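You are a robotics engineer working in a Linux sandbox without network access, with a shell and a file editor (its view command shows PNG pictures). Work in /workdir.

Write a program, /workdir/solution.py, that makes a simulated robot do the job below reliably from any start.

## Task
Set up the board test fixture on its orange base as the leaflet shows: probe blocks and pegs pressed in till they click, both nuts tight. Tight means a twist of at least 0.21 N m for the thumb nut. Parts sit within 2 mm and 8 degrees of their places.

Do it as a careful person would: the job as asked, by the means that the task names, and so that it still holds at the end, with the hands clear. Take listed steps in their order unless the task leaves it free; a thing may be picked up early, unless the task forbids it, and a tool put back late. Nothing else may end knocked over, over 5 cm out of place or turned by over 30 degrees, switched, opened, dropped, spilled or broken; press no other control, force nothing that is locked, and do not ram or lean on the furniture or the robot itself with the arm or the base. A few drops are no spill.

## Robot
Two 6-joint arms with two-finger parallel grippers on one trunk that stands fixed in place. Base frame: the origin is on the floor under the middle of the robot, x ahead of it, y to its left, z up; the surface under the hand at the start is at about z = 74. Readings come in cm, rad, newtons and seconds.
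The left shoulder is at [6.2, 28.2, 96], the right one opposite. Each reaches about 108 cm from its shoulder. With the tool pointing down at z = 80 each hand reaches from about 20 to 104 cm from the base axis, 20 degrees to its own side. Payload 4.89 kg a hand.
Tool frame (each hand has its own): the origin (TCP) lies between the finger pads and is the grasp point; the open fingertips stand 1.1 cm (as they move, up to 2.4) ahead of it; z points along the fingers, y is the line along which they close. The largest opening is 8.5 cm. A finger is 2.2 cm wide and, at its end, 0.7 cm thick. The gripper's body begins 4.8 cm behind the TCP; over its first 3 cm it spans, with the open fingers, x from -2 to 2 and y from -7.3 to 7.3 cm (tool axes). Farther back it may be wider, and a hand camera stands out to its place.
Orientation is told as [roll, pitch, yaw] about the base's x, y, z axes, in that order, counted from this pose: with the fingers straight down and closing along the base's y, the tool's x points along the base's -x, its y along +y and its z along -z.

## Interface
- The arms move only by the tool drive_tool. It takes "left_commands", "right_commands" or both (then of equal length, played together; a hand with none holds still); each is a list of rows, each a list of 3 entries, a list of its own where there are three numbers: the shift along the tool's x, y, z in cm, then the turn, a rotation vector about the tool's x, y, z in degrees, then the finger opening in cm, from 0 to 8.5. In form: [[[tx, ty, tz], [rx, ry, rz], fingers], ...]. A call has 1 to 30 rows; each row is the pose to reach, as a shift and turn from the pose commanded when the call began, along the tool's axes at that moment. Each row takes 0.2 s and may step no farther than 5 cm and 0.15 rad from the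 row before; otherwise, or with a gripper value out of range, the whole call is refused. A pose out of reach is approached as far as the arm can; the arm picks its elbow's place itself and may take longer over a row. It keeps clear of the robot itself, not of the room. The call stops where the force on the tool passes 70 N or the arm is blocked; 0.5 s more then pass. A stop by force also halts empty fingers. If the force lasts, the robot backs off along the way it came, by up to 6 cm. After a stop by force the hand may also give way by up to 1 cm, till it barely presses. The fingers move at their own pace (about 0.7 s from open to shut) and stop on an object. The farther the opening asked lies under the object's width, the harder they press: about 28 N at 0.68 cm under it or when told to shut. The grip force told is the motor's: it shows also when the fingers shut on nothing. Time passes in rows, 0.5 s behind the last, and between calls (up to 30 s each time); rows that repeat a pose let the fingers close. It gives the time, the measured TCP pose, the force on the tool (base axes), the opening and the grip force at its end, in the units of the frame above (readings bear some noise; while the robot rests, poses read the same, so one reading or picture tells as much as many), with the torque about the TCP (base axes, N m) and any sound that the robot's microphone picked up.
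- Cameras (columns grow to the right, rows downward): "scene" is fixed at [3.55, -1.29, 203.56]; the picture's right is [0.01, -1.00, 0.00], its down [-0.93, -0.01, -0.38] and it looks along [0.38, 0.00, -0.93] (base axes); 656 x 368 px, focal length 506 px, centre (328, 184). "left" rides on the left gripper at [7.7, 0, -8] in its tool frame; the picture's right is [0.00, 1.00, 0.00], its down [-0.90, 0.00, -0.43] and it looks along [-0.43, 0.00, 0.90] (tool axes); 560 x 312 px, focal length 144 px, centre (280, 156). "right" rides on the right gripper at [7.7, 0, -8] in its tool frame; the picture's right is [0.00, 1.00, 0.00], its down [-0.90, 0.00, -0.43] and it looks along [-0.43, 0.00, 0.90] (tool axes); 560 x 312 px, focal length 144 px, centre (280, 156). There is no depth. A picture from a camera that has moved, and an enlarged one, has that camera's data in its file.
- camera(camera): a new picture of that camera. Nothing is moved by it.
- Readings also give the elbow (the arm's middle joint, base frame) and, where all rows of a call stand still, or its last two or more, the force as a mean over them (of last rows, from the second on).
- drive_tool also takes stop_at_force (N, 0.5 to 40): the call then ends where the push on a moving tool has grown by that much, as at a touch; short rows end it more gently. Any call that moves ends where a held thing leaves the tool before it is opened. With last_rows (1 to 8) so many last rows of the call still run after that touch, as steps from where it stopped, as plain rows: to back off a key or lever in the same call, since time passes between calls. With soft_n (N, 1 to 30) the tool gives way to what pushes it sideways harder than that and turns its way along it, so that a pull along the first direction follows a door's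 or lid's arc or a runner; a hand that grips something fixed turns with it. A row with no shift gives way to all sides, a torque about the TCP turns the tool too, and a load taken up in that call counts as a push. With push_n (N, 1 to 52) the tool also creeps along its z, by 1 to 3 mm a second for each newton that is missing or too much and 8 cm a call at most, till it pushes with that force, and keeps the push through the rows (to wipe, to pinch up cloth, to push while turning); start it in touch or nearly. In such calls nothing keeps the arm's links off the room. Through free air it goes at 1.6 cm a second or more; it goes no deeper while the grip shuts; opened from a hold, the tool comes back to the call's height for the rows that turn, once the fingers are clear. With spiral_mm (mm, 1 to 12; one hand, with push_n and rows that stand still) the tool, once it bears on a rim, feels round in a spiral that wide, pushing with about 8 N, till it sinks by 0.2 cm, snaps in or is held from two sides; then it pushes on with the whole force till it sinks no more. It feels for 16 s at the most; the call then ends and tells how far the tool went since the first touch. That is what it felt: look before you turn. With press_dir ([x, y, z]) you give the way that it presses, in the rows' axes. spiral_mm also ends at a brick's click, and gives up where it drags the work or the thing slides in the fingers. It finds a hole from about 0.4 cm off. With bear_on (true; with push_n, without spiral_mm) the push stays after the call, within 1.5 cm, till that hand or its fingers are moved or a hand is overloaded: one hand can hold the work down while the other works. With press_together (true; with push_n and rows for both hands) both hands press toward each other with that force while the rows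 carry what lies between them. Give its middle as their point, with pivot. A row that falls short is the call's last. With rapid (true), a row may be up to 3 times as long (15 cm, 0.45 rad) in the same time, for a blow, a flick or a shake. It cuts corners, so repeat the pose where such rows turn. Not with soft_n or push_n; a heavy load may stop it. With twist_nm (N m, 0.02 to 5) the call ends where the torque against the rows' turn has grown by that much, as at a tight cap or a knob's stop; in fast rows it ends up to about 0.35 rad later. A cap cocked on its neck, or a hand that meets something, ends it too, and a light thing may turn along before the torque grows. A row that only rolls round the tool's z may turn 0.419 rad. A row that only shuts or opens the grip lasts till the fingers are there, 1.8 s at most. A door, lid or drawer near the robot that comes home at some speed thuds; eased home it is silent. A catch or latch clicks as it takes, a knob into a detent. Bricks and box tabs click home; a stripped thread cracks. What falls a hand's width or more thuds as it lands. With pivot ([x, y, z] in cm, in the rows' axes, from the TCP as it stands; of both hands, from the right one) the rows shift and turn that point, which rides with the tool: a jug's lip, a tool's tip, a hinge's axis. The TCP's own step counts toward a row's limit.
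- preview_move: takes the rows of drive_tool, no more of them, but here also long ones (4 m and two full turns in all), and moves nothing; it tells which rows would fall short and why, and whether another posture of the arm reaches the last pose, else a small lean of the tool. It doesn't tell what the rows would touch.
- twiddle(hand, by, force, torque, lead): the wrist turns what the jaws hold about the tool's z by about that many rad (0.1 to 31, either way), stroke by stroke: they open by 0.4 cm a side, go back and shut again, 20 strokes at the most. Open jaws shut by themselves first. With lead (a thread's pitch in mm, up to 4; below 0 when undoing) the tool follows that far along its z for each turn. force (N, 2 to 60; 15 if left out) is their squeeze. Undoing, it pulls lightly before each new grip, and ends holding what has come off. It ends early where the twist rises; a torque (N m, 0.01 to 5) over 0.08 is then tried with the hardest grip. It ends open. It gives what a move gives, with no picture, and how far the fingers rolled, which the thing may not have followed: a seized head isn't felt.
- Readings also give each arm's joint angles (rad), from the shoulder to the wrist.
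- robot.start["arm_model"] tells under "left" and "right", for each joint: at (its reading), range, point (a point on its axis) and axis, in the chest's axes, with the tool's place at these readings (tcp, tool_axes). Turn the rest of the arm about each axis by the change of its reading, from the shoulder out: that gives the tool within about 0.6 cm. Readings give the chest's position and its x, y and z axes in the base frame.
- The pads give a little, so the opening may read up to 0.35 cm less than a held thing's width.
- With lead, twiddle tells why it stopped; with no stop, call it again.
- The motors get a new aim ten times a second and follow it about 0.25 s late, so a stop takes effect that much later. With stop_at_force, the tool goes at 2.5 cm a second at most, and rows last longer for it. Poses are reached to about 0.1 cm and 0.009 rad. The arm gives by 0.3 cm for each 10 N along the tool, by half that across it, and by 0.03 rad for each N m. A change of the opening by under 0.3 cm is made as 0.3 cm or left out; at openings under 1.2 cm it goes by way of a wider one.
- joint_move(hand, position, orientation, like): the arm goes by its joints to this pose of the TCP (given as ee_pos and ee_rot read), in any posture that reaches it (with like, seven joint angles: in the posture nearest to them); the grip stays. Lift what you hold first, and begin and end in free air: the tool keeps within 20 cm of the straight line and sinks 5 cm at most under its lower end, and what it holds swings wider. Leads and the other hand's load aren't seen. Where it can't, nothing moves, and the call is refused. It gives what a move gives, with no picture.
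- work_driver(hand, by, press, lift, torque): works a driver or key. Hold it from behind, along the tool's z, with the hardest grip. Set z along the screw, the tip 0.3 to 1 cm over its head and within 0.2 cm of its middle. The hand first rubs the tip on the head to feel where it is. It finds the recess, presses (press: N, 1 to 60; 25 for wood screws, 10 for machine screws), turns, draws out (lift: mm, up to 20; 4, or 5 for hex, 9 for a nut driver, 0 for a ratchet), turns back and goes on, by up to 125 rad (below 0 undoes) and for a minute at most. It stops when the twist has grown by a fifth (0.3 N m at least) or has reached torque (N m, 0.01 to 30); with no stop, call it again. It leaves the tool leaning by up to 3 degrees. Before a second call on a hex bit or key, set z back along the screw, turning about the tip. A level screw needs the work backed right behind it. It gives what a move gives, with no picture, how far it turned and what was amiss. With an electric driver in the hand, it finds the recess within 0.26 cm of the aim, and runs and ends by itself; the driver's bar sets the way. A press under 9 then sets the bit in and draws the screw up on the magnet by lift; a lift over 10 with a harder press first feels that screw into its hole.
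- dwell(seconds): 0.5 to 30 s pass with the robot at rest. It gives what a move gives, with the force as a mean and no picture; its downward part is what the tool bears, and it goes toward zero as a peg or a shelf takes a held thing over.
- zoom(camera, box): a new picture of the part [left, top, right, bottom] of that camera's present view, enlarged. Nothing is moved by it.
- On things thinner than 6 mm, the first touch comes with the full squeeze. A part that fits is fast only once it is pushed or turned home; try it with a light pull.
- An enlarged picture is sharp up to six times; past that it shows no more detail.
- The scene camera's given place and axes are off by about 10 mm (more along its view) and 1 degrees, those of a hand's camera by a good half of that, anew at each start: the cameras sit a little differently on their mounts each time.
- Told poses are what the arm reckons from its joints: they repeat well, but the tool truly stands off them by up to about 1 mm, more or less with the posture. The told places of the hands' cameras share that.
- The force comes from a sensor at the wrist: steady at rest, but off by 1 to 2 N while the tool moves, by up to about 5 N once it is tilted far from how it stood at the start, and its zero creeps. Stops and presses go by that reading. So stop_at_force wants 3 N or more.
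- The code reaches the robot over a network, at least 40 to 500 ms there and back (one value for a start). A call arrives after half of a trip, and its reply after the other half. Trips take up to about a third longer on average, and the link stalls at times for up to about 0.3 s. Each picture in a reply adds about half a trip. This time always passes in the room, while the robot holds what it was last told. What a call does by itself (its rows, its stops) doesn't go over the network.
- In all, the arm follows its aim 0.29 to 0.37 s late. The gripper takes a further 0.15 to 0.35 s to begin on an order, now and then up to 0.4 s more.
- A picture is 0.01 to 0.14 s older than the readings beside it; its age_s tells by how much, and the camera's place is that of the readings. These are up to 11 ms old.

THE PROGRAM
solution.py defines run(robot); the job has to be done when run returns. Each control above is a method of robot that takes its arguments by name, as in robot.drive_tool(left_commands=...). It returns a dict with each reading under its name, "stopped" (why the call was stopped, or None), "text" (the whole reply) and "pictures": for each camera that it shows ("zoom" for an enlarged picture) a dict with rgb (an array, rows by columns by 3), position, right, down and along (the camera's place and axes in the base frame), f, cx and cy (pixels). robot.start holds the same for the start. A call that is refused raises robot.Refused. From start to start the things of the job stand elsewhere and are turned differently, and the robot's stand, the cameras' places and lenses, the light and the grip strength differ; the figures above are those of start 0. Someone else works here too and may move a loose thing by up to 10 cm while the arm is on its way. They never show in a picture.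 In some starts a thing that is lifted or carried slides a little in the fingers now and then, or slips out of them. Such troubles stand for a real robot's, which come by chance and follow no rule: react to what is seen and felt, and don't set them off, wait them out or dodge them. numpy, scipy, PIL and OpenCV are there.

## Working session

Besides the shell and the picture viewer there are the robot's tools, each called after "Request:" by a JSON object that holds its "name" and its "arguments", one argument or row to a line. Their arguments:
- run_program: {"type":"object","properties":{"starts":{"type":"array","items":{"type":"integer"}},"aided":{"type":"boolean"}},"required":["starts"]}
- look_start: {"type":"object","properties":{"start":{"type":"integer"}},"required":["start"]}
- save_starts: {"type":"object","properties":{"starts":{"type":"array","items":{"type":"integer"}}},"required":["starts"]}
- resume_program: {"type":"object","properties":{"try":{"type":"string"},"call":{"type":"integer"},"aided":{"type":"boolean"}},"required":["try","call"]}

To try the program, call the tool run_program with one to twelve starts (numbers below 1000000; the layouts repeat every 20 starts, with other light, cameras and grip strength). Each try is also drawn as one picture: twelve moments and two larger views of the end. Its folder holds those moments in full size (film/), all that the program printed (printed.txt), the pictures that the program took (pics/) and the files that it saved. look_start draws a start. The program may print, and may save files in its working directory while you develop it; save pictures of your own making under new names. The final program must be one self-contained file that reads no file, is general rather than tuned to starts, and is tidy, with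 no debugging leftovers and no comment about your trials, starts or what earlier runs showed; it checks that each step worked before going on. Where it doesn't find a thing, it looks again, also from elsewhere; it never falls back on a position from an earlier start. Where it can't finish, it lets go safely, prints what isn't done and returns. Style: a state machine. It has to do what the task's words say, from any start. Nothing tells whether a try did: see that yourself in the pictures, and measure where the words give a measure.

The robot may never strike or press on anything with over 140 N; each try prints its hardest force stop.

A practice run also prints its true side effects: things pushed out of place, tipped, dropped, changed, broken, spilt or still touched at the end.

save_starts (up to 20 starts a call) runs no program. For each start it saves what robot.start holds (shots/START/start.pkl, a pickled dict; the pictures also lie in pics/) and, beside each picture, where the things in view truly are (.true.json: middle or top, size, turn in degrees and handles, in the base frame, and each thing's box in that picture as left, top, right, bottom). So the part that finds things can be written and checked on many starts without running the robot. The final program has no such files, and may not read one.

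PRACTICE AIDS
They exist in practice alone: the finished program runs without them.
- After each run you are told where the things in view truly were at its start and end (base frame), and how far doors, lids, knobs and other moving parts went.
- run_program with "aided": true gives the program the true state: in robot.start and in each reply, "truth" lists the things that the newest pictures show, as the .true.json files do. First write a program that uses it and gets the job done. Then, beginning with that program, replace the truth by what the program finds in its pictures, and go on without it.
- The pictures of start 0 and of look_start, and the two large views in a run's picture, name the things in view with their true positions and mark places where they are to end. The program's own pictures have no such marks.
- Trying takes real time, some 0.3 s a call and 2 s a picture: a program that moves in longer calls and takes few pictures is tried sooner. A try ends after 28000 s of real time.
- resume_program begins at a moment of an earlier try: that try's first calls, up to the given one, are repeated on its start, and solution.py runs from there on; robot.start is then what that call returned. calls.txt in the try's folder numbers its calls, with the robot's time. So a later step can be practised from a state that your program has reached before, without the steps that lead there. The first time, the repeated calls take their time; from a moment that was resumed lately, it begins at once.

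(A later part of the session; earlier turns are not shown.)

```bash
cd /workdir && cat src/35_bench.py
```

```text
# ---------------------------------------------------------------- what lies on the bench

TABLE = Solid(pose((60, 0, TABLE_Z - 5)), (200, 200, 5))
SUPERSTRUCTURE = box(0, 0, 10.6, 2.6, 0, 7.7)  # the room that the finished fixture takes over its base
LEAFLET_LEAN = rad(28)
TALL_CLUTTER, LOW_CLUTTER = 24.0, 2.1
GONE, LIKELY, THERE, PRESENT, SURE = 0.2, 0.28, 0.36, 0.4, 0.52
OVERLAP = 0.45  # how far a fitted pose may reach into its neighbour
TILT_DOUBT = 0.87  # what a score is worth at a tilt that no level support explains
TILTS = [turn_z(yaw) @ turn((0, tilt, 0)) @ turn_z(spin) for tilt in angles(181, 30)
         for yaw in np.linspace(0, 2 * PI, round(11 * math.sin(tilt)) + 1, endpoint=False) for spin in angles(180, 45)]
COCKED = {BRIDGE_KIND: [pose((0, 0, 1.4), turn((0, tilt, 0))) for tilt in (0.15, -0.15)],  # with one end or side held up
          BOARD_KIND: [pose((0, 0, 0.45), turn(tilt)) for tilt in ((0, 0.07, 0), (0, -0.07, 0), (0.2, 0, 0), (-0.2, 0, 0))]}


class Thing:
    """One thing of a kind at a pose."""

    def __init__(self, kind, T, score=1.0):
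        self.kind, self.T, self.score = kind, T, score

    @property
    def solids(self):
        return moved(self.kind.shape.solids, self.T)

    @property
    def middle(self):
        return carry(self.T, self.kind.shape.middle)

    @property
    def bottom(self):
        return lowest(np.eye(4), self.balls())

    def span(self, margin):
        """Points that a picture of the thing has to hold."""
        points = carry(self.T, self.kind.shape.corners)
        return np.vstack([points + margin * step for step in np.vstack([np.eye(3), -np.eye(3)])[[0, 1, 3, 4]]])

    def top(self, margin):
        """The corners of the top of its first solid, with a margin."""
        solid = self.solids[0]
        return carry(solid.T, [(x, y, solid.half[2]) for x, y in corners(*(solid.half[:2] + margin))])

    def balls(self, count=None):
        """The thing's first so many solids as balls that fill them."""
        balls = []
        for solid in self.solids[:count]:
            radius = max(solid.half.min(), 0.2)
            spans = [np.linspace(-room, room, 1 + math.ceil(room / max(radius, 0.8)))
                     for room in np.maximum(solid.half - radius, 0)]
            balls += [np.r_[carry(solid.T, point), radius] for point in itertools.product(*spans)]
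        return np.array(balls)


def best_of(things):
    return max(things, key=lambda thing: thing.score)


def count_sure(things):
    """At how many places these things are sure."""
    middles = [thing.middle for thing in things if thing.score > SURE]
    return sum(all(norm(middle - other) > 1.3 for other in middles[:k]) for k, middle in enumerate(middles))


def slab(points, height):
    """The upright box over some places on the bench."""
    (x, y), size, angle = cv2.minAreaRect(points.astype(np.float32))
    if np.prod(np.ptp(points, axis=0)) < 1.2 * np.prod(size):
        (x, y), size, angle = (points.min(0) + points.max(0)) / 2, np.ptp(points, axis=0), 0
    return Solid(flat(x, y, TABLE_Z + height / 2, rad(angle)), (size[0] / 2, size[1] / 2, height / 2))


def leaning_sheet(points):
    """The leaflet, from the places that it covers: it leans away from the straight near edge of them."""
    near = np.array([(points[points[:, 1] == y, 0].min(), y) for y in np.unique(points[:, 1])[::3]])
    lines = [(a, unit(b - a)) for a, b in zip(near, near[len(near) // 4:])]
    offs = [np.abs((near - a) @ (-d[1], d[0])) for a, d in lines]
    foot = near[max(offs, key=lambda off: (off < 0.5).sum()) < 0.5]
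    along = unit(np.r_[np.polyfit(foot[:, 1], foot[:, 0], 1)[0], 1, 0])
    up = np.cross(along, UP) * math.sin(LEAFLET_LEAN) + UP * math.cos(LEAFLET_LEAN)
    T = pose((*(foot[0] + foot[-1]) / 2, TABLE_Z), np.c_[np.cross(along, up), along, up])
    return box(2, 0, 2.3, max(22.0, norm(foot[-1] - foot[0]) / 2 + 1), 0, 32).moved(T)


class Bench:
    """The fixture with what is fitted to it, the loose things, and all else that is in the way."""

    def __init__(self, base):
        self.base, self.fitted, self.loose = base, [], []
        self.tall, self.low, self.rests, self.free_spots, self.refuted = [], [], [], [], []
        self.chart = Chart(base[:3, 3] - (36, 48, 0), base[:3, 3] + (32, 58, 0))

    def fixture(self):
        """The base with the fitted parts as one shape."""
        edges = [np.c_[carry(part.T, part.kind.shape.edges[:, :3]), part.kind.shape.edges[:, 3:] @ part.T[:3, :3].T]
                 for part in self.fitted if part.kind in (BOARD_KIND, BRIDGE_KIND)]
        return Shape(BASE.solids + [solid for part in self.fitted for solid in part.solids], [BASE.edges] + edges[-1:])

    def solids(self, but=None):
        return moved(self.fixture().solids, self.base) + [solid for thing in self.loose if thing is not but
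                                                          for solid in thing.solids]

    def obstacles(self, but=None, bold=False):
        """All that is in the way of taking a thing; low clutter can't be as high as marked where that thing lies."""
        low = [solid for solid in self.low + self.rests if not (bold or but and clearance(but.balls(1), [solid]) < -0.1)]
        return self.solids(but) + self.tall + low

    def all_of(self, kind):
        return [thing for thing in self.loose if thing.kind is kind]

    def sockets(self, kind):
        """The tray's places in which parts of a kind stand."""
        rows = [(0, 0.12)] if kind is POST_KIND else [(-TRAY_PITCH, 0.03)] if kind.shape is BLOCK else []
        return [tray.T @ flat(x, y, z, PI / 2) for tray in self.all_of(TRAY_KIND) for x in TRAY_ROWS for y, z in rows]

    def supports(self):
        """The things with level tops on which a part can lie."""
        return ([TABLE, BASE.solids[0].moved(self.base)]
                + [part.solids[0].moved(self.base) for part in self.fitted if part.kind in (BOARD_KIND, BRIDGE_KIND)]
                + [thing.solids[0] for thing in self.loose if thing.kind in (TRAY_KIND, PLATE_KIND, BRIDGE_KIND)])

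    def rate(self, views, kind, T, freedom, solids, shape=None):
        """A thing near this pose, fitted to the pictures and scored by its edges and colours."""
        shape = shape or kind.shape
        middle = carry(T, shape.middle)
        views = best_views(views, middle, 4)
        solids = [solid for solid in solids if norm(solid.T[:3, 3] - middle) < solid.reach + shape.solids[0].reach + 9]
        T, share = fit(views, shape, T, freedom, solids, reaches=(0.3, 0.2, 0.1))
        ways = [T, T @ HALF_TURN] if kind in (BASE_KIND, BOARD_KIND, PLATE_KIND) else [T]
        colours = [colour_match(views, kind, way, solids) for way in ways]
        score = math.sqrt(share * edge_match(views, shape, T, solids)) * max(colours)
        if kind is POST_KIND and tilt_of(T) > rad(35):
            score *= np.interp(contrast(views, kind, T), (0.1, 0.45), (0.6, 1.2))
        return Thing(kind, ways[int(np.argmax(colours))], float(score))

    def tumbled(self, views, kind, middle, solids):
        """A thing with about this middle, at the tilt that suits the pictures best."""
        found = [self.rate(views, kind, pose(middle - R @ kind.shape.middle, R), ANY_WAY, solids)
                 for R in TILTS[::4 if kind.is_round else 1]]
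        found = [self.rate(views, kind, one.T, ANY_WAY, solids) for one in sorted(found, key=lambda one: -one.score)[:8]]
        for thing in found:
            thing.score *= TILT_DOUBT if clearance(thing.balls(), solids + [TABLE]) > -0.3 else 0.0
        return best_of(found)

    def strays(self, views, kind, known):
        """Small parts, at rest or at any tilt, at the odd spots where none is sure yet."""
        solids, found = self.solids(), []
        for support in self.supports():
            top = support.corners()[:, 2].max()
            spots = self.chart.part(support.corners(), 2).spots(views, top + 0.9, solids, kind.marks[0][0])
            spots = [spot for spot in spots if support.distance(spot) < 1.5
                     and all(solid.distance(spot) > 0 for solid in solids) and not self.under_clutter(spot)
                     and not any(thing.score > SURE and norm((thing.middle - spot)[:2]) < 1.5 for thing in known)]
            for spot in spots[:8]:
                places = [flat(*spot[:2], top, yaw) @ centred(kind, rest) for rest, yaws in kind.rests for yaw in yaws[::2]]
                found.append((best_of(self.rate(views, kind, T, ON_LEVEL, solids) for T in places), spot))
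        found.sort(key=lambda one: -one[0].score)
        return [thing for thing, _ in found] + [self.tumbled(views, kind, spot, solids) for _, spot in found[:3]]

    def candidates(self, views, kind, count):
        """Things of a kind in the tray's sockets and, while too few are sure, on the supports and at odd spots."""
        solids, supports = self.solids(), self.supports() if kind.is_small else [TABLE]
        found = self.weighed(self.rate(views, kind, T, (0.1, 0.1, 0, 0, 0, 0.02), solids) for T in self.sockets(kind))
        if count_sure(found) < count:
            found += self.weighed(self.rate(views, kind, T, ON_LEVEL, solids)
                                  for (rest, yaws), support in itertools.product(kind.stances, supports)
                                  for T in sweep(self.chart, views, kind, rest, yaws, support, solids,
                                                 count + 5 + 8 * (support is TABLE)))
        if kind.is_small and count_sure(found) < count:
            found += self.weighed(self.strays(views, kind, found))
        if kind is BOARD_KIND:
            found += self.weighed(self.rate(views, kind, T, ANY_WAY, solids) for T in board_guesses(views))
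        return found

    def weighed(self, things):
        """The things that have room where they seem to be, with less of a score where they have been refuted."""
        solids, kept = self.solids(), []
        for thing in things:
            middle = thing.middle
            thing.score *= 0.7 ** sum(thing.kind is kind and norm(place - middle) < 1.0 for kind, place in self.refuted)
            covered = self.under_clutter(middle) and (thing.kind.is_small or thing.score < SURE)
            doubtful = self.low + self.rests if thing.score < THERE else []
            if thing.score > LIKELY and not covered and clearance(thing.balls(1), solids + doubtful) > -OVERLAP:
                kept.append(thing)
        return kept

    def under_clutter(self, point):
        return any(solid.hides(point[None], point + 50 * UP)[0] for solid in self.tall)

    def accept(self, candidates, counts):
        """Takes the best candidates that don't overlap each other."""
        for thing in sorted(candidates, key=lambda one: -one.score):
            if len(self.all_of(thing.kind)) < counts[thing.kind] and clearance(thing.balls(1), self.solids()) > -OVERLAP:
                self.loose.append(thing)

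    def follow_base(self, views, radius=0.0):
        """Fits the base anew near its known pose, in the end by its own edges alone; tells whether it was there."""
        shape, solids = self.fixture(), [solid for thing in self.loose for solid in thing.solids]
        T = snap(views[0], shape, self.base, radius, solids) if radius else self.base
        T, share = fit(views, shape, T, ON_LEVEL, solids, reaches=(0.4, 0.25, 0.12, 0.06))
        if share > 0.5:
            self.base = fit(views, Shape(shape.solids, [BASE.edges]), T, SLID, solids, reaches=(0.2, 0.12, 0.06))[0]
        return share > 0.5

    def follow_fixture(self, views, radius):
        """As follow_base, and fits the bridge as well, since it has some play on its studs."""
        if not self.follow_base(views, radius):
            return False
        for part in self.fitted:
            if part.kind is BRIDGE_KIND:
                above = [solid for other in self.fitted if other.T[2, 3] > part.T[2, 3] for solid in other.solids]
                T, share = fit(views, BRIDGE, self.base @ part.T, (0.3, 0.3, 0, 0, 0, 0.02),
                               moved(above + BASE.solids, self.base))
                part.T = inverse(self.base) @ T if share > 0.5 else part.T
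        return True

    def refit(self, thing, views):
        """Fits a loose thing anew from close by; tells whether it is still there."""
        kind, solids = thing.kind, self.solids(thing)
        starts = [thing.T] + [thing.T @ flip for flip in kind.flips]
        starts += [snap(views[-1], kind.shape, T, 0.8, solids) for T in starts]
        at_rest = kind is not BOARD_KIND and kind.rests_as(thing.T)
        found = [(self.rate(views, kind, T, SLID, solids), SLID) for T in starts]
        if len(views) > 1 or kind is BOARD_KIND:
            found += [(self.rate(views, kind, T, ANY_WAY, solids), ANY_WAY) for T in starts]
        if len(views) > 1 and kind.is_small and all(one.score < SURE for one, _ in found):
            found.append((self.tumbled(views, kind, thing.middle, solids), ANY_WAY))
        best, freedom = max(found, key=lambda one: one[0].score * (one[0].bottom > TABLE_Z - 0.3)
                            * (1.2 if one[1] is SLID and at_rest else 1.0))
        gone = views[-1].shows(best.middle, solids)[0] and self.rate(views[-1:], kind, best.T, SLID, solids).score < GONE
        if gone or best.score < THERE or norm(best.middle - thing.middle) > 1.5:
            return False
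        T = fit(views, kind.shape, best.T, freedom, solids, reaches=(0.08, 0.05))[0]
        if kind.is_round and T[:3, 2] @ thing.T[:3, 2] > 0:
            T[:3, :3] = turn_onto(thing.T[:3, 2], T[:3, 2]) @ thing.T[:3, :3]
        thing.T, thing.score = T, best.score
        return True

    def misfit(self, thing, views):
        """Fits a part that should be in its place, and gives how far off it is; None if it isn't there."""
        place, solids = thing.T, self.solids()
        kind, heights = (SEATED_PEG_KIND, 6) if thing.kind is PEG_KIND else (thing.kind, 3)
        found = [self.rate(views, kind, shifted(place, 0.45 * k * UP), (0.1, 0.1, 0.5, 0, 0, 0.05), solids)
                 for k in range(heights)]
        for cocked in COCKED.get(kind, ()):
            one = self.rate(views, kind, place @ cocked, ANY_WAY, solids)
            found.append(Thing(kind, one.T, one.score * TILT_DOUBT * (tilt_of(one.T) > rad(2))))
        best = best_of(found)
        thing.score = best.score
        if best.score < PRESENT or (kind is BOARD_KIND and best.T[:3, 0] @ place[:3, 0] < 0):
            return None
        thing.T = best.T
        return gap(best.T, place)

    def lift(self, thing):
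        """Notes that a thing has been taken up; the rest that a large one lay on stays behind."""
        self.loose.remove(thing)
        if thing.kind in (BOARD_KIND, BRIDGE_KIND) and thing.T[2, 3] > TABLE_Z + 1.5 and gap(thing.T, self.base) > 9:
            self.rests.append(box(0, 0, 7.4, 2.7, 0, LOW_CLUTTER).moved(flat(*thing.T[:2, 3], TABLE_Z, yaw_of(thing.T))))

    def take_stock(self, views, counts):
        """Finds the fixture and the loose things anew; counts tells how many of each kind are still loose."""
        self.loose = []
        if not self.follow_base(best_views(views, self.base[:3, 3], 4)):
            found = [self.rate(views, BASE_KIND, T, ON_LEVEL, [], self.fixture())
                     for T in sweep(self.chart, views, BASE_KIND, *BASE_KIND.rests[0], TABLE, [], 5)]
            self.base = best_of(found).T if found else self.base
        large = [TRAY_KIND, BRIDGE_KIND, PLATE_KIND, BOARD_KIND]
        counts = {TRAY_KIND: 1, PLATE_KIND: 1, **counts}
        for kind in large:
            if counts.get(kind):
                self.accept(self.candidates(views, kind, 1), counts)
        self.map_clutter(views)
        self.accept([thing for kind, count in counts.items() if count and kind not in large
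                     for thing in self.candidates(views, kind, count)], counts)
        self.map_clutter(views)

    def map_clutter(self, views):
        """Marks large things that aren't parts as obstacles, and notes where the bench is bare."""
        chart, solids = self.chart, self.solids()
        colours, seen = chart.mosaic(views, TABLE_Z, solids)
        known = np.any([chart.covers(solid.corners()) for solid in solids], 0)
        other = seen & (cv2.dilate(known.astype(np.uint8), np.ones((5, 5))) == 0)
        value, whole = colours.max(2), np.ones((9, 9))
        white = other & ((value > 1.6) | ((value > 1.15) & (colours[..., 0] > colours[..., 2])))
        white = cv2.morphologyEx(cv2.medianBlur(white.astype(np.uint8), 3), cv2.MORPH_CLOSE, whole)
        self.tall = [leaning_sheet(points) if np.ptp(points[:, 1]) > 30 else slab(points, TALL_CLUTTER)
                     for points in chart.patches(white, 30) if points[:, 0].mean() > self.base[0, 3]]
        nearby = cv2.medianBlur(np.clip(np.where(other, value, 1.0) * 100, 0, 255).astype(np.uint8), 151) / 100
        tint = colours / np.maximum(colours.mean(2, keepdims=True), 0.01)
        dark = other & (value < 0.75 * nearby) & (np.ptp(tint, axis=2) < 0.12)
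        self.low = [slab(points, LOW_CLUTTER)
                    for points in chart.patches(cv2.morphologyEx(dark.astype(np.uint8), cv2.MORPH_OPEN, whole), 8)
                    if np.ptp(points, axis=0).max() < 20 and min(cv2.minAreaRect(points.astype(np.float32))[1]) > 1.9]
        bare = other & (np.abs(value / np.maximum(nearby, 0.1) - 1) < 0.2) & (norm(tint - (0.97, 1.01, 1.02), axis=2) < 0.06)
        room = cv2.distanceTransform(np.pad(cv2.medianBlur(bare.astype(np.uint8), 3), 1), cv2.DIST_L2, 3)[1:-1, 1:-1]
        self.free_spots = chart.xy[::14, ::14][room[::14, ::14] * chart.pitch > 4.0]
```

```bash
cd /workdir && cat src/40_arm.py src/45_plan.py
```

```text
# ---------------------------------------------------------------- the arms

TRUNK = box(-9.5, 0, 20, 60, 0, 106)


class Trouble(Exception):
    """A step did not go as meant."""


def read_pose(reply, side):
    return pose(reply[side + "_ee_pos"], Rotation.from_euler("xyz", reply[side + "_ee_rot"]).as_matrix() @ FINGERS_DOWN)


class Arm:
    """One arm with its hand and camera."""

    def __init__(self, robot, side):
        start = robot.start
        self.robot, self.side, self.lens = robot, side, Lens()
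        self.load = None  # the held part, at its pose in the tool frame
        self.clicks = 0
        self.inward = 1 if side == "right" else -1
        self.parking = pose((38, -50 * self.inward, 104), hand_turn(0))
        self.keep_out = [TRUNK, box(13, 51 * self.inward, 33, 30, 84, 160)]  # the second holds the other arm, parked
        model = start["arm_model"][side]
        points = np.array(model["point"], float)
        self.root = points[0] + start["chest position"]
        self.ranges = np.array(model["range"], float)[[0, 1, 3, 4, 5, 6]]
        axis, tool_z = np.array(model["axis"][1]), np.array(model["tool_axes"][2])
        in_plane = points - np.outer(points @ axis, axis)
        self.upper, self.fore = norm(in_plane[3] - in_plane[1]), norm(in_plane[4] - in_plane[3])
        self.aside = abs((points[5] - points[0]) @ axis)
        self.ahead = abs((points[6] - points[5]) @ model["axis"][5])
        self.length = (np.array(model["tcp"]) - points[5]) @ tool_z
        self.note(start)
        self.aim, self.opening = self.T, min(self.width, 8.5)
        first = View(start["pictures"][side], self.lens)
        self.mount, self.wide = inverse(self.T) @ first.told, first

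    def note(self, reply):
        side = self.side
        self.reply, self.T = reply, read_pose(reply, side)
        self.width, self.squeeze = reply[side + "_width"], reply[side + "_grasp_force"]
        self.force = np.array(reply.get(side + "_mean force", reply[side + "_wrist_force"]), float)
        self.clicks += "snap" in reply.get("text", "")

    # kinematics

    def posture(self, T):
        """The pan angle, the least room to a joint limit, and the wrist as balls; None out of reach."""
        z, s = T[:3, 2], self.inward
        wrist = T[:3, 3] - self.length * z
        d = wrist - self.root
        away = math.hypot(d[0], d[1])
        if away < self.aside + 8:
            return None
        pan = math.atan2(d[1], d[0]) - s * math.asin(self.aside / away)
        e, n = heading(pan), heading(pan + PI / 2)
        ze, zn = z @ e, z @ n
        if abs(zn) > 0.93:
            return None
        link = unit(-z[2] * e + ze * UP)
        knee = wrist - self.ahead * link
        a, h = (knee - self.root) @ e, knee[2] - self.root[2]
        cosine = (a * a + h * h - self.upper ** 2 - self.fore ** 2) / (2 * self.upper * self.fore)
        if abs(cosine) > 0.97:
            return None
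        elbow = math.acos(cosine)
        lift = math.atan2(a, h) - math.atan2(self.fore * math.sin(elbow), self.upper + self.fore * cosine)
        bend = lift + elbow + math.atan2(link[2], link @ e)
        roll = math.atan2(link @ T[:3, 1], -link @ T[:3, 0])
        angles = np.array([pan, lift, elbow, bend, math.acos(zn), roll])
        room = min((angles - self.ranges[:, 0]).min(), (self.ranges[:, 1] - angles).min())
        outer = knee - s * self.aside * n
        joint = self.root + self.upper * (math.sin(lift) * e + math.cos(lift) * UP)
        balls = [np.r_[c, 5.2] for c in (wrist, wrist - 2 * z, (wrist + knee) / 2, knee, knee - 2 * link)]
        balls += [np.r_[c, 7.0] for c in ((knee + outer) / 2, outer, outer - 2 * s * n)]
        balls += [np.r_[outer + k * (joint - outer), 6.0] for k in (0.2, 0.4, 0.6)]
        return pan, room, np.array(balls), roll

    def within_reach(self, T):
        """The pose, drawn back toward the shoulder as far as needed."""
        back = unit((self.root - T[:3, 3]) * (1, 1, 0))
        poses = (shifted(T, k * back) for k in range(25))
        return next((one for one in poses if self.posture(one) is not None), T)

    def unwound(self, T):
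        """The pose's yaw, counted on as the last joint counts it, and its lean."""
        yaw, lean = yaw_and_lean(T[:3, :3])
        posture = self.posture(T)
        near = 0.0 if posture is None else posture[0] - posture[3]
        return near + wrap(yaw - near), lean

    def between(self, A, B, speed=1.0):
        """Poses from A to B, one for each row, that never wind the last joint past its end."""
        (yaw0, lean0), (yaw1, lean1) = self.unwound(A), self.unwound(B)
        leaning = norm(lean1 - lean0)
        roll_only = gap(A, B) < 0.01 and leaning < 0.002
        count = max(1, math.ceil(max(gap(A, B) / 4.6, (abs(yaw1 - yaw0) + leaning) / (0.4 if roll_only else 0.14))
                                 / speed))
        return [pose(A[:3, 3] + s * (B[:3, 3] - A[:3, 3]), hand_turn(yaw0 + s * (yaw1 - yaw0), lean0 + s * (lean1 - lean0)))
                for s in np.arange(1, count + 1) / count]

    def path(self, goals, speed=1.0):
        """The rows' poses through the goals, with a pause at each corner."""
        poses = [self.aim]
        for goal in goals:
            poses += self.between(poses[-1], goal, speed) + [goal]
        return poses[1:-1]

    # motion

    def rows(self, poses, opening):
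        steps = [inverse(self.aim) @ T for T in poses]
        return [[step[:3, 3].tolist(), np.degrees(turn_vector(step[:3, :3])).tolist(), float(np.clip(opening, 0, 8.5))]
                for step in steps]

    def drive(self, poses, opening=None, **options):
        """Runs through the poses; gives why the arm was stopped, or None."""
        opening = self.opening if opening is None else opening
        while poses:
            some = list(itertools.takewhile(lambda T: norm(turn_vector(self.aim[:3, :3].T @ T[:3, :3])) < 2.7, poses[:30]))
            poses = poses[len(some):]
            reply = self.robot.drive_tool(**{self.side + "_commands": self.rows(some, opening)}, **options)
            self.note(reply)
            self.opening, self.aim = opening, some[-1]
            if reply["stopped"] or options.keys() & {"push_n", "soft_n"}:
                self.aim = self.T
            if reply["stopped"]:
                return reply["stopped"]
        return None

    def go(self, *goals, opening=None, speed=1.0):
        """Moves through free air."""
        stopped = self.drive(self.path(goals, speed), opening)
        if stopped:
            raise Trouble(f"the {self.side} arm was stopped: {stopped}")
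        self.reckon()
        if gap(self.T, goals[-1]) > 1.5:
            raise Trouble(f"the {self.side} arm fell short of its aim")

    def reckon(self):
        """Draws the reckoned command toward the measured pose, which only scatters about the true command."""
        off = inverse(self.aim) @ self.T
        shift, spin = off[:3, 3], turn_vector(off[:3, :3])
        self.aim = self.aim @ pose(shift * (1 if norm(shift) > 0.15 else 0.35), turn(spin * (1 if norm(spin) > 0.01 else 0.35)))

    def settle(self, T, speed=1.0):
        """Moves to a pose and takes out what it missed it by."""
        for _ in range(3):
            self.go(T, speed=speed)
            if norm((self.T - T)[:2, 3]) < 0.06 and gap(self.T, T) < 0.1:
                break

    def grip(self, opening):
        return self.drive([self.aim], opening)

    def lower(self, z, levels, force):
        """Goes straight down to z or till the force is met, slowly near these levels."""
        heights = [self.aim[2, 3]]
        while heights[-1] > z:
            near = min(abs(heights[-1] - 0.2 - level) for level in levels) < 0.9
            heights.append(max(z, heights[-1] - (0.13 if near else 0.45)))
        return self.drive([shifted(self.aim, (h - heights[0]) * UP) for h in heights[1:]], stop_at_force=force)

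    def feel_round(self, push):
        """Presses down and feels round in a spiral for a hole."""
        self.drive([self.aim] * 2, push_n=push, spiral_mm=4, press_dir=(self.aim[:3, :3].T @ -UP).tolist())

    def twiddle(self, **options):
        self.note(self.robot.twiddle(hand=self.side, **options))
        self.aim, self.opening = self.T, min(self.width, 8.5)

    # seeing

    def camera_at(self, T):
        return T @ self.mount @ self.lens.offset

    def viewpoint(self, point, R, distance, above=0.2):
        """The tool pose with these axes from which the camera sees the point just above its middle."""
        C = R @ self.mount[:3, :3]
        return pose(point - distance * (C @ unit((0, -above, 1))) - R @ self.mount[:3, 3], R)

    def look(self, points=None, at_load=False):
        """A picture, enlarged as far as these points allow."""
        size = self.wide.size
        zoom = 1.0
        if points is not None:
            uv = self.wide.project(np.atleast_2d(points), self.camera_at(self.T))
            low, high = np.clip(uv.min(0), 0, size), np.clip(uv.max(0), 0, size)
            zoom = min(6.0, (size / np.maximum(high - low, 1)).min())
        if zoom < 1.1:
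            picture = self.robot.camera(camera=self.side)["pictures"][self.side]
        else:
            span = np.ceil(size / zoom)
            corner = np.clip(np.round((low + high - span) / 2), 0, size - span)
            window = [int(v) for v in np.r_[corner, corner + span]]
            picture = self.robot.zoom(camera=self.side, box=window)["pictures"]["zoom"]
        view = View(picture, self.lens)
        view.tool = view.told @ inverse(self.mount)
        view.screens = moved(hand_solids(self.width) + (self.load.solids if self.load and not at_load else []), view.tool)
        return view


def around(point, radius):
    """Six points that span a ball."""
    return np.asarray(point, float) + radius * np.vstack([np.eye(3), -np.eye(3)])


def go_together(goals):
    """Moves both arms through free air at once; goals maps each arm to its pose."""
    robot = next(iter(goals)).robot
    for _ in range(4):
        paths = {arm: arm.path([goal]) for arm, goal in goals.items()}
        count = max(len(path) for path in paths.values())
        some = {arm: (path + [path[-1]] * count)[:min(count, 20)] for arm, path in paths.items()}
        reply = robot.drive_tool(**{arm.side + "_commands": arm.rows(poses, arm.opening) for arm, poses in some.items()})
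        for arm, poses in some.items():
            arm.note(reply)
            arm.aim = arm.T if reply["stopped"] else poses[-1]
            arm.reckon()
        if reply["stopped"]:
            raise Trouble(f"the arms were stopped: {reply['stopped']}")
        if count <= 20:
            break

# ---------------------------------------------------------------- planning

ENOUGH, AMPLE = 0.22, 0.6  # clearances: one that will do, and one beyond which more is no better
HOVER = 3.6  # how far behind the grip the hand stops to look
LIFT = 1.6  # how far a part is drawn up slowly
ABOVE = 0.8  # how far over its seat a part is lined up


class Seat:
    """Where a part goes. The part meets it at entry above its place, and may be let go slack above it."""

    def __init__(self, T, floor, entry=0.0, slack=0.0, final=False):
        self.T, self.floor, self.entry, self.slack, self.final = T, floor, entry, slack, final


class Grip:
    """A way to take a thing that rests at T: G is the tool's pose in the thing's frame."""

    def __init__(self, thing, T, G, width, tilt):
        self.thing, self.T, self.G, self.width, self.tilt = thing, T, G, width, tilt
        self.tool = T @ G
        self.arm, self.opening, self.room, self.cost = None, None, 0.0, 0.0

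    def load(self):
        return Thing(self.thing.kind, inverse(self.G))

    def follow(self, change):
        """Goes along with a change of the thing's pose."""
        self.T, self.tool = change @ self.T, change @ self.tool


def lies(kind, T):
    return kind.is_small and tilt_of(T) > rad(25 if kind.shape is BLOCK else 35)


def righting_grips(nut):
    """Slanting grips on a nut that lies upside down, by which it can be stood on its rim."""
    for spin, (roll, side), tilt in itertools.product(angles(360, 15), ((0, 1), (PI, -1)), (rad(120), rad(135))):
        R = turn_z(roll) @ FINGERS_DOWN @ turn((0, side * tilt, 0))
        edge = -np.sign(R[0, 0]) * R[:, 0]
        corner = np.array([max(0.0, -2.2 * edge[0] - 1.25), 0, -0.13])
        yield Grip(nut, nut.T @ flat(0, 0, 0, spin), pose(corner + 1.1 * edge - fingertip(2.8) * R[:, 2], R), 2.8, tilt)


def corner_grips(thing, T):
    """Slanting grips with a corner of the pads, by which a thing that lies can be stood up."""
    kind = thing.kind
    for (roll, width, depth), side, tilt in itertools.product(kind.grips, (1, -1), angles(150, 15)[2:]):
        down = -side * heading(roll)
        R = turn_z(roll) @ FINGERS_DOWN @ turn((0, side * tilt, 0))
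        if -T[2, :3] @ down > (0.98 if kind.is_round else 0.7) * math.sin(tilt_of(T)) and -T[2, :3] @ R[:, 2] > 0.45:
            edge = R[:, 0] * (1 if R[:, 0] @ down >= 0 else -1)
            slant, depth = max(abs(tilt - PI / 2), 0.01), depth - 0.12
            along = math.copysign(1, edge[2]) * min(1.1, depth / math.tan(2 * slant))
            for shift in (0, -0.7, 0.7) if slant < 0.1 else (0,):
                corner = depth * down + (kind.waist + along + shift) * UP
                yield Grip(thing, T, pose(corner - 1.1 * edge - fingertip(width) * R[:, 2], R), width, tilt)


def pinches(thing, T):
    """Grips from straight above on a thing that lies, for tight places."""
    spin = PI / 2 * round(math.atan2(T[2, 1], T[2, 0]) / (PI / 2))
    down = turn_onto(heading(spin), T[2, :3]) @ turn_z(spin) @ turn((0, -PI / 2, 0))
    for (z, across, width, depth), roll, shift in itertools.product(thing.kind.pinches, (0, PI), (0, -0.4, 0.4, -0.75, 0.75)):
        R = down @ turn_z(across + roll)
        yield Grip(thing, T, pose(z * UP + shift * R[:, 0] + (depth - fingertip(width)) * R[:, 2], R), width, PI + abs(shift))


def grips(thing):
    """The grips that suit how a thing rests."""
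    kind = thing.kind
    if kind is NUT_KIND and tilt_of(thing.T) > rad(145):
        yield from righting_grips(thing)
        return
    for T in [thing.T @ twin for twin in kind.twins if twin is not HALF_TURN]:
        if tilt_of(T) < rad(50):
            for roll, width, _ in kind.grips:
                yield Grip(thing, T, pose((0, 0, kind.grip_z), turn_z(roll) @ FINGERS_DOWN), width, 0.0)
        if lies(kind, T):
            T = T @ pose(R=turn_z(math.atan2(T[2, 1], T[2, 0]))) if kind.is_round else T
            yield from pinches(thing, T)
            yield from corner_grips(thing, T)


class Planner:
    """Finds grips, placings and routes that keep the hand and arm clear of what is on the bench."""

    def __init__(self, obstacles, least_room):
        self.obstacles, self.least_room, self.known = obstacles, least_room, {}

    def remembered(self, key, T, work):
        key = (key, np.round(T + 1e-4, 2).tobytes())
            self.known[key] = work()

    def room(self, T, *openings):
        """The hand's clearance at a pose; the table counts only where it is touched."""
        def work():
            balls = np.vstack([hand_balls(opening) for opening in openings])
            if lowest(T, balls) < TABLE_Z + 0.05:
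                return -1.0
            return clearance(carry_balls(T, balls), self.obstacles, AMPLE)
        return self.remembered(openings, T, work)

    def ease(self, arm, T):
        """The room to the nearest joint limit, or less near an obstacle; below 0 where the arm can't be there."""
        def work():
            posture = arm.posture(T)
            if posture is None or clearance(posture[2], arm.keep_out, 0.5) < 0:
                return -1.0
            room = clearance(posture[2], self.obstacles + [TABLE], 4.0) - 0.5
            return -1.0 if room < 0 else min(posture[1] - 0.05, 0.1 * room)
        return self.remembered(arm.side, T, work)

    def strain(self, arm, T, rise):
        """The cost of working at a pose and of rising from it; infinite where the arm can't."""
        ease = min(self.ease(arm, T), self.ease(arm, shifted(T, rise * UP)))
        return math.inf if ease < 0 else 2 * max(0.0, 0.35 - ease)

    def clear(self, poses, balls, margin):
        return all(lowest(T, balls) > TABLE_Z + margin and clearance(carry_balls(T, balls), self.obstacles, margin) >= margin
                   for T in poses)

    def route(self, arm, start, goal, balls):
        """Corners of the lowest clear way up, across and down; None if there is none.

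        A stretched arm draws back as it rises. Failing all else, the way may begin where the arm is cramped.
        """
        way_out = None
        for z in max(start[2, 3], goal[2, 3]) + np.r_[0:9:1.0, 9:30:3.0]:
            ends = [arm.within_reach(shifted(T, (z - T[2, 3]) * UP)) for T in (start, goal)]
            poses = [ends[0]] + arm.between(*ends, speed=0.4)
            slants = [T for foot, end in zip((start, goal), ends) if norm((end - foot)[:2, 3]) > 0.1
                      for T in arm.between(foot, end, 0.2)]
            if self.clear(poses, balls, 1.0) and self.clear(slants, balls, 0.3):
                corners = [T for T, end in zip(ends, (start, goal)) if gap(T, end) > 0.05] + [goal]
                cramped = [self.ease(arm, T) < -0.03 for T in poses[::-2]]
                if not any(cramped):
                    return corners
                if way_out is None and cramped == sorted(cramped) and not cramped[0] and self.ease(arm, start) < 0:
                    way_out = corners
        return way_out

    def picks(self, thing, arms, tilts=None):
        """The grips that an arm can take, the best first; with tilts, only those at one of them."""
        found = []
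        for grip in grips(thing):
            if tilts is not None and not np.isclose(grip.tilt, tilts).any():
                continue
            hover = grip.tool @ raised(-HOVER)
            for play in (2.2, 1.2, 0.8)[grip.width < 4:]:
                room = min(self.room(grip.tool, grip.width + play, grip.width), self.room(hover, grip.width + play))
                if room > AMPLE / 2:
                    break
            if room < self.least_room:
                continue
            for arm in arms:
                taken = copy.copy(grip)
                taken.arm, taken.opening, taken.room = arm, grip.width + play, room
                taken.cost = (4 * (AMPLE - room) + 0.6 * (play < 1) + 0.3 * (grip.tool[2, 0] < -0.1)
                              + self.strain(arm, grip.tool, 9) + self.strain(arm, hover, 0) + 0.005 * gap(arm.T, grip.tool)
                              + 0.1 * abs(arm.unwound(grip.tool)[0] - arm.unwound(arm.T)[0]))
                if taken.cost < math.inf:
                    found.append(taken)
        return sorted(found, key=lambda one: one.cost)

    def placings(self, arm, start, load, width, seats):
        """For a part held at load: cost, seat, the tool's pose with the part home, and how far short it stays."""
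        kind, G = load.kind, inverse(load.T)
        ways = [pose(R=turn_z(a)) for a in angles(360, 15)] if kind.is_round else kind.twins
        fingers, found = hand_balls(width), []
        for seat in seats:
            for way in ways if tilt_of(seat.T) < 0.1 else [np.eye(4)]:
                tool = seat.T @ way @ G
                short = max(0.0, seat.floor + 0.12 - lowest(tool, fingers))
                low = shifted(tool, short * UP)
                if short <= seat.slack + 1e-6 and tool[2, 2] < -0.45:
                    cost = max(self.strain(arm, low, seat.entry + 3), self.strain(arm, low @ raised(-HOVER), 3))
                    room = self.room(low, width, width + 0.8) if cost < math.inf else -1.0
                    if room > self.least_room:
                        cost += 4 * (AMPLE - room) + 0.1 * abs(arm.unwound(tool)[0] - arm.unwound(start)[0])
                        found.append((cost + 0.3 * (tool[2, 0] < -0.1), seat, tool, short))
        return sorted(found, key=lambda one: one[0])

    def transfers(self, picks, seats):
        """Each grip with its best placing, the cheapest first."""
        found = []
        for grip in picks:
            awkward = 1.5 * abs(grip.tilt - PI / 4) if grip.tilt else 0.0
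            if len(found) < 6 or grip.cost + awkward < found[5][0]:
                for placing in self.placings(grip.arm, grip.tool, grip.load(), grip.width, seats)[:1]:
                    found = sorted(found + [(grip.cost + awkward + placing[0], grip, placing)], key=lambda one: one[0])
        return found

    def first_with_route(self, transfers):
        for cost, grip, (_, seat, tool, _) in transfers:
            balls = np.vstack([hand_balls(grip.width), grip.load().balls()])
            if self.route(grip.arm, shifted(grip.tool, LIFT * UP), shifted(tool, (seat.entry + ABOVE) * UP), balls):
                return cost, grip, seat
        return None
```

```bash
cd /workdir && sed -n 1,270p src/50_job.py
```

```text
# ---------------------------------------------------------------- the job

class Step:
    """One part to fit: its place on the base, the level that the fingers must stay over, and how it goes in."""

    def __init__(self, kind, place, floor, entry, push, slack=0.0):
        self.kind, self.place, self.floor = kind, pose(place), floor
        self.entry, self.push, self.slack = entry, push, slack
        self.clicks = kind is PEG_KIND or kind.shape is BLOCK
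        self.placed = False  # whether a part may already be in the place
        self.clicked, self.tight, self.failures, self.relays, self.presses = False, False, 0, 0, 0


def leaflet_steps():
    bridge_top = SLEEVE_LENGTH + BRIDGE_THICK
    return ([Step(BLOCK_KINDS[colour], (x, y, 0), 0, 0.9, 18) for colour, (x, y) in SLOTS.items()]
            + [Step(POST_KIND, (x, y, 0), 0, 1.15, 8, 0.4) for x, y in POST_HOLES]
            + [Step(BOARD_KIND, (0, 0, POST_HEIGHT + BOARD_THICK), 0, 0.9, 5)]
            + [Step(SLEEVE_KIND, (x, y, SLEEVE_LENGTH), 0, STUD_TOP, 6) for x, y in STUDS]
            + [Step(BRIDGE_KIND, (0, 0, bridge_top), 0, STUD_TOP - SLEEVE_LENGTH, 8)]
            + [Step(NUT_KIND, (x, y, bridge_top + NUT_THICK + THREAD), bridge_top, 1.2, 5, 0.3) for x, y in STUDS]
            + [Step(PEG_KIND, (x, y, bridge_top + 1.4), bridge_top, 3.6, 5, 2.0) for x, y in PEG_HOLES])


THREAD = 0.6  # how far a nut runs down its thread
RUN_DOWN = [(12.0, 0.24)] * 4 + [(5.0, 0.24), (3.0, 0.215), (3.0, 0.215)]  # turns, each with the twist (N m) that ends it
FIRM_TWIST = 0.3
STUCK = 9.0  # a pull (N) that is more than any part weighs
MOST_FAILURES, MOST_MISHAPS, MOST_STATES = 7, 25, 400
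State = enum.Enum("State", "CALIBRATE SURVEY CHOOSE LOCATE PICK CARRY SEAT TIGHTEN PRESS CHECK RECOVER SET_DOWN "
                           "FINISH DONE")


class Job:
    """The state machine. Each state is the method of its name and gives the next state."""

    def __init__(self, robot):
        self.robot, self.arms = robot, [Arm(robot, "left"), Arm(robot, "right")]
        self.arm, self.bench, self.steps = self.arms[0], None, leaflet_steps()
        self.grip, self.seat_aim, self.placing, self.left_at = None, None, None, None
        self.surveys, self.mishaps, self.bad_grips = 0, 0, []

    def run(self, state=State.CALIBRATE):
        for count in range(MOST_STATES + 4):
            failed = state is not State.RECOVER and any(step.failures > MOST_FAILURES for step in self.steps)
            if (failed or self.mishaps > MOST_MISHAPS or count >= MOST_STATES) and state is not State.SET_DOWN:
                state = State.FINISH
            try:
                state = getattr(self, state.name.lower())()
            except Exception as trouble:  # whatever it is, the robot has to back off and let go safely
                self.tell(f"{state.name.lower()}: {trouble}")
                state = self.after_trouble(state)
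            if state is State.DONE:
                break
        for step in self.steps:
            print(f"Not done: the {step.kind.name} at {step.place[:2, 3].round(1)} on the base.")

    def after_trouble(self, state):
        self.mishaps += 1
        if state in (State.LOCATE, State.PICK):
            self.bad_grips.append(self.grip.tool)
        return State.DONE if state is State.FINISH else State.RECOVER

    def after_failure(self, state):
        self.step.failures += 1
        return state

    def tell(self, text):
        print(text)

    @property
    def step(self):
        return self.steps[0]

    # moving about

    def planner(self, but=None, bold=False, finished=False):
        """A planner for the bench as it is, or with the fixture finished; a bold one doesn't mind low clutter."""
        obstacles = self.bench.obstacles(but, bold) + [SUPERSTRUCTURE.moved(self.bench.base)] * finished
        return Planner(obstacles, -0.15 if bold else 0.05)

    def hand_and_load(self, opening=None):
        arm = self.arm
        balls = [hand_balls(round(arm.width, 1)), hand_balls(round(arm.width if opening is None else opening, 1))]
        return np.vstack(balls + ([arm.load.balls()] if arm.load else []))

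    def travel(self, goal, opening=None, beside=()):
        """Takes the working hand up, across and down to a pose; beside are further things in the way."""
        planner = self.planner()
        planner.obstacles += [solid for thing in beside for solid in thing.solids]
        corners = planner.route(self.arm, self.arm.aim, goal, self.hand_and_load(opening))
        if corners is None:
            raise Trouble("there is no clear way")
        self.arm.go(*corners, opening=opening)

    def rise(self, arm, z):
        goal = shifted(arm.aim, max(0.0, z - arm.aim[2, 3]) * UP)
        while goal[2, 3] > arm.aim[2, 3] + 0.5 and arm.posture(goal) is None:
            goal = shifted(goal, -UP)
        if goal[2, 3] > arm.aim[2, 3] + 0.5:
            arm.go(goal)

    def take_arm(self, arm):
        """Makes an arm the working one, with the other out of the way."""
        for other in self.arms:
            if other is not arm and gap(other.T, other.parking) > 2:
                self.arm = other
                self.travel(other.parking)
        self.arm = arm

    def glance(self, span, yaw, aside, distance=21.0, but=None, unlike=()):
        """A picture of some points from above and a little to one side, from elsewhere than the unlike views."""
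        arm, middle = self.arm, span.mean(0)
        planner, balls = self.planner(), self.hand_and_load()
        screens = [solid for solid in self.bench.solids(but) if but is not None and solid.reach > 3]
        for leans in ([(0, 0)], [(0.4, 0), (-0.4, 0), (0, 0.4), (0, -0.4)]):
            options = []
            for lean, turned, side, further in itertools.product(leans, (0, 0.8, -0.8, 1.6, -1.6), (aside, -aside, 0), (0, 4, 9)):
                R = hand_turn(yaw + turned, lean)
                T = shifted(arm.viewpoint(middle, R, distance + further), side * R[:, 1])
                if planner.ease(arm, T) > 0 and clearance(carry_balls(T, balls), planner.obstacles + [TABLE]) > 1.5:
                    eye = arm.camera_at(T)[:3, 3]
                    hidden = np.any([solid.hides(span, eye) for solid in screens], 0).mean()
                    cost = abs(turned) + 0.7 * (side == 0) + 0.1 * further + 3 * hidden + 0.01 * gap(T, arm.T)
                    options.append((cost + 3 * sum(norm((eye - view.eye)[:2]) < 6 for view in unlike), T))
            for _, T in sorted(options, key=lambda one: one[0])[:6]:
                corners = planner.route(arm, arm.aim, T, balls)
                if corners:
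                    arm.go(*corners)
                    return arm.look(span)
        raise Trouble("there is no place to look from")

    # finding the fixture and the parts

    def calibrate(self):
        """Finds the base, and learns from it how each hand's camera sits."""
        base = None
        for x, y in ((54, 22), (44, 30), (62, 16), (54, 22)):
            go_together({arm: pose((x, -y * arm.inward, 103), hand_turn(0)) for arm in self.arms})
            for arm in self.arms:
                for spot in colour_spots(arm.look(), "orange", TABLE_Z + BASE_HEIGHT, 90, 450):
                    base = base if base is not None else find_base(arm.look(around(spot, 11)), TABLE_Z)
            for arm, other in (self.arms, self.arms[::-1]):
                if base is not None and not arm.lens.base_views:
                    base = self.circle_base(arm, other, base)
            if base is not None:
                self.bench = Bench(base)
                return State.SURVEY
        self.tell("The fixture's base was not found.")
        return State.FINISH

    def circle_base(self, arm, other, base):
        views, arm.lens.offset = [], np.eye(4)
        for yaw, lean in ((0, (0, 0.3)), (1.3, (0.2, 0)), (0.6, (0, -0.25)), (-0.6, (0.3, 0)), (-1.3, (-0.25, 0)), (0, (0, 0))):
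            T = arm.within_reach(arm.viewpoint(base[:3, 3], hand_turn(yaw * arm.inward, (lean[0] * arm.inward, lean[1])), 25))
            go_together({arm: T, other: other.parking})
            views.append(arm.look(Thing(BASE_KIND, base).top(0.5)))
        base = calibrate(views, base)
        arm.lens.base_views = views if base is not None else []
        return base

    def survey(self):
        """Looks over the bench with both cameras, from other places each time, and takes stock."""
        grids = (((-23, -10, 4), (31, 11, -11, -31), 99), ((-26, -15, -4, 7), (24, 2, -18, -38), 98),
                 ((-29, -19, -8, 2), (36, 16, -5, -25), 98))
        xs, ys, z = grids[self.surveys % len(grids)]
        x0, y0 = self.bench.base[:2, 3]
        if self.surveys:
            self.travel(self.arm.parking)
        for arm in self.arms:
            self.rise(arm, z)
        views = []
        for k, x in [(1, x) for x in xs] + [(0, x) for x in xs[::-1]]:
            go_together({arm: arm.within_reach(pose((x0 + x + 7.7, y0 + y, z), hand_turn(0)))
                         for arm, y in zip(self.arms, ys[k::2])})
            views += [arm.look(carry(arm.camera_at(arm.T), [(-0.95, -0.8, 1), (0.95, 0.25, 1)])) for arm in self.arms]
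        if not self.surveys:
            for lens in (arm.lens for arm in self.arms):
                own = [view for view in views if view.lens is lens]
                calibrate(lens.base_views + own, self.bench.base)
                balance(own, self.bench.base)
        self.surveys += 1
        held, counts = self.arm.load, collections.Counter(step.kind for step in self.steps)
        self.bench.take_stock(views, counts - collections.Counter([held.kind] if held else []))
        return State.CARRY if held else State.CHOOSE

    # choosing a part and a grip

    def final_seat(self):
        step, bench = self.step, self.bench
        T = bench.base @ step.place
        if step.kind is PEG_KIND:
            bridge = next(part for part in bench.fitted if part.kind is BRIDGE_KIND)
            T = bench.base @ bridge.T @ shifted(step.place, -bridge.T[2, 3] * UP)
        return Seat(T, bench.base[2, 3] + step.floor, step.entry, step.slack, True)

    def tray_seats(self, thing):
        """The tray's empty places in which a part that lies can be stood up."""
        others = [other.middle for other in self.bench.loose if other.kind is not TRAY_KIND]
        return [Seat(T, T[2, 3], self.step.entry, 0.6) for T in self.bench.sockets(thing.kind)
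                if lies(thing.kind, thing.T) and all(norm((other - T[:3, 3])[:2]) > 2 for other in others)]

    def open_seats(self, thing):
        """Places on the bare bench where a part can be laid so that it is well gripped and fitted next."""
        kind, now, later = thing.kind, self.planner(thing), self.planner(thing, finished=True)

        def handy(goal):
            laid = Thing(kind, goal)
            picks = [grip for grip in later.picks(laid, self.arms, angles(50, 15)) if grip.room > 0.4 and grip.cost < 1.8]
            return picks and (kind is not self.step.kind or now.transfers(picks[:4], [self.final_seat()] + self.tray_seats(laid)))

        spots = [np.r_[spot, TABLE_Z] for spot in self.bench.free_spots]
        spots = [spot for spot in spots if clearance(np.r_[spot, 4.0][None], later.obstacles) > 0]
        spots.sort(key=lambda spot: norm(spot - thing.middle) + norm(spot - self.bench.base[:3, 3]))
        seats = []
        for rest in [rest @ twin for rest, _ in kind.rests for twin in kind.twins if (rest @ twin)[2, 2] > -0.5]:
            goals = (flat(*spot, yaw) @ centred(kind, rest) for spot in spots[:90:5] for yaw in angles(360, 45))
            seats += [Seat(goal, TABLE_Z, 0.0, 0.3) for goal in itertools.islice(filter(handy, goals), 10)]
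        return seats

    def plan(self, things, arms):
        """The best grip on one of the things, with its seat: the final one if it can be, else one on the way."""
        due = things[0].kind is self.step.kind
        sorts = [functools.cache(seats) for seats in (lambda _: [self.final_seat()] * due, self.tray_seats, self.open_seats)]
        for least_room in (ENOUGH, 0.05, -0.15)[:1 + due + (due and self.step.failures > 0)]:
            planners = [self.planner(thing, bold=least_room < 0) for thing in things]
            picks = [[grip for grip in planner.picks(thing, arms)
                      if grip.room >= least_room and (least_room < 0 or self.times_failed(grip) < 2)]
                     for planner, thing in zip(planners, things)]
            for grip in itertools.chain(*picks):
                grip.cost += 4 * max(0.0, SURE - grip.thing.score) + 2 * self.times_failed(grip)
            for seats in sorts:
                plans = [planner.first_with_route(planner.transfers(some, seats(some[0].thing)))
                         for planner, some in zip(planners, picks) if some]
                if any(plans):
                    _, self.grip, self.seat_aim = min(filter(None, plans), key=lambda one: one[0])
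                    return True
        return False

    def times_failed(self, grip):
        return sum(gap(tool, grip.tool) < 1.5 and norm((tool - grip.tool)[:3, :3]) < 0.6 for tool in self.bad_grips)

    def hemmed_in(self, thing):
        """Whether the finished fixture would leave too little room to take a part where it lies."""
        planner = Planner([solid for other in self.bench.loose if other.kind in (TRAY_KIND, PLATE_KIND) for solid in other.solids]
                          + moved(BASE.solids + [SUPERSTRUCTURE], self.bench.base) + self.bench.tall + self.bench.low, ENOUGH + 0.1)
        return not planner.picks(thing, self.arms)

    def rank(self, thing):
        """Parts that lie on the fixture are taken first, and doubtful ones last."""
        on_base = (np.abs(carry(inverse(self.bench.base), thing.middle)[:2]) < BASE.solids[0].half[:2]).all()
        return 2 if thing.score < SURE else 0 if on_base else 1

    def choose(self):
        if not self.steps:
            return State.FINISH
        if self.step.placed:
            return State.CHECK
        things = self.bench.all_of(self.step.kind)
        if self.step.kind in (SLEEVE_KIND, BRIDGE_KIND) and self.step.failures < 3:
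            for thing in self.bench.all_of(PEG_KIND):
                if self.hemmed_in(thing) and self.plan([thing], self.arms):
                    return State.LOCATE
        for _, some in itertools.groupby(sorted(things, key=self.rank), self.rank):
            if self.plan(list(some), self.arms):
                return State.LOCATE
        self.tell(f"No {self.step.kind.name} is {'within reach' if things else 'in sight'}; looking again.")
        self.bench.refuted += [(thing.kind, thing.middle) for thing in things if self.step.failures]
        return self.after_failure(State.SURVEY)
```

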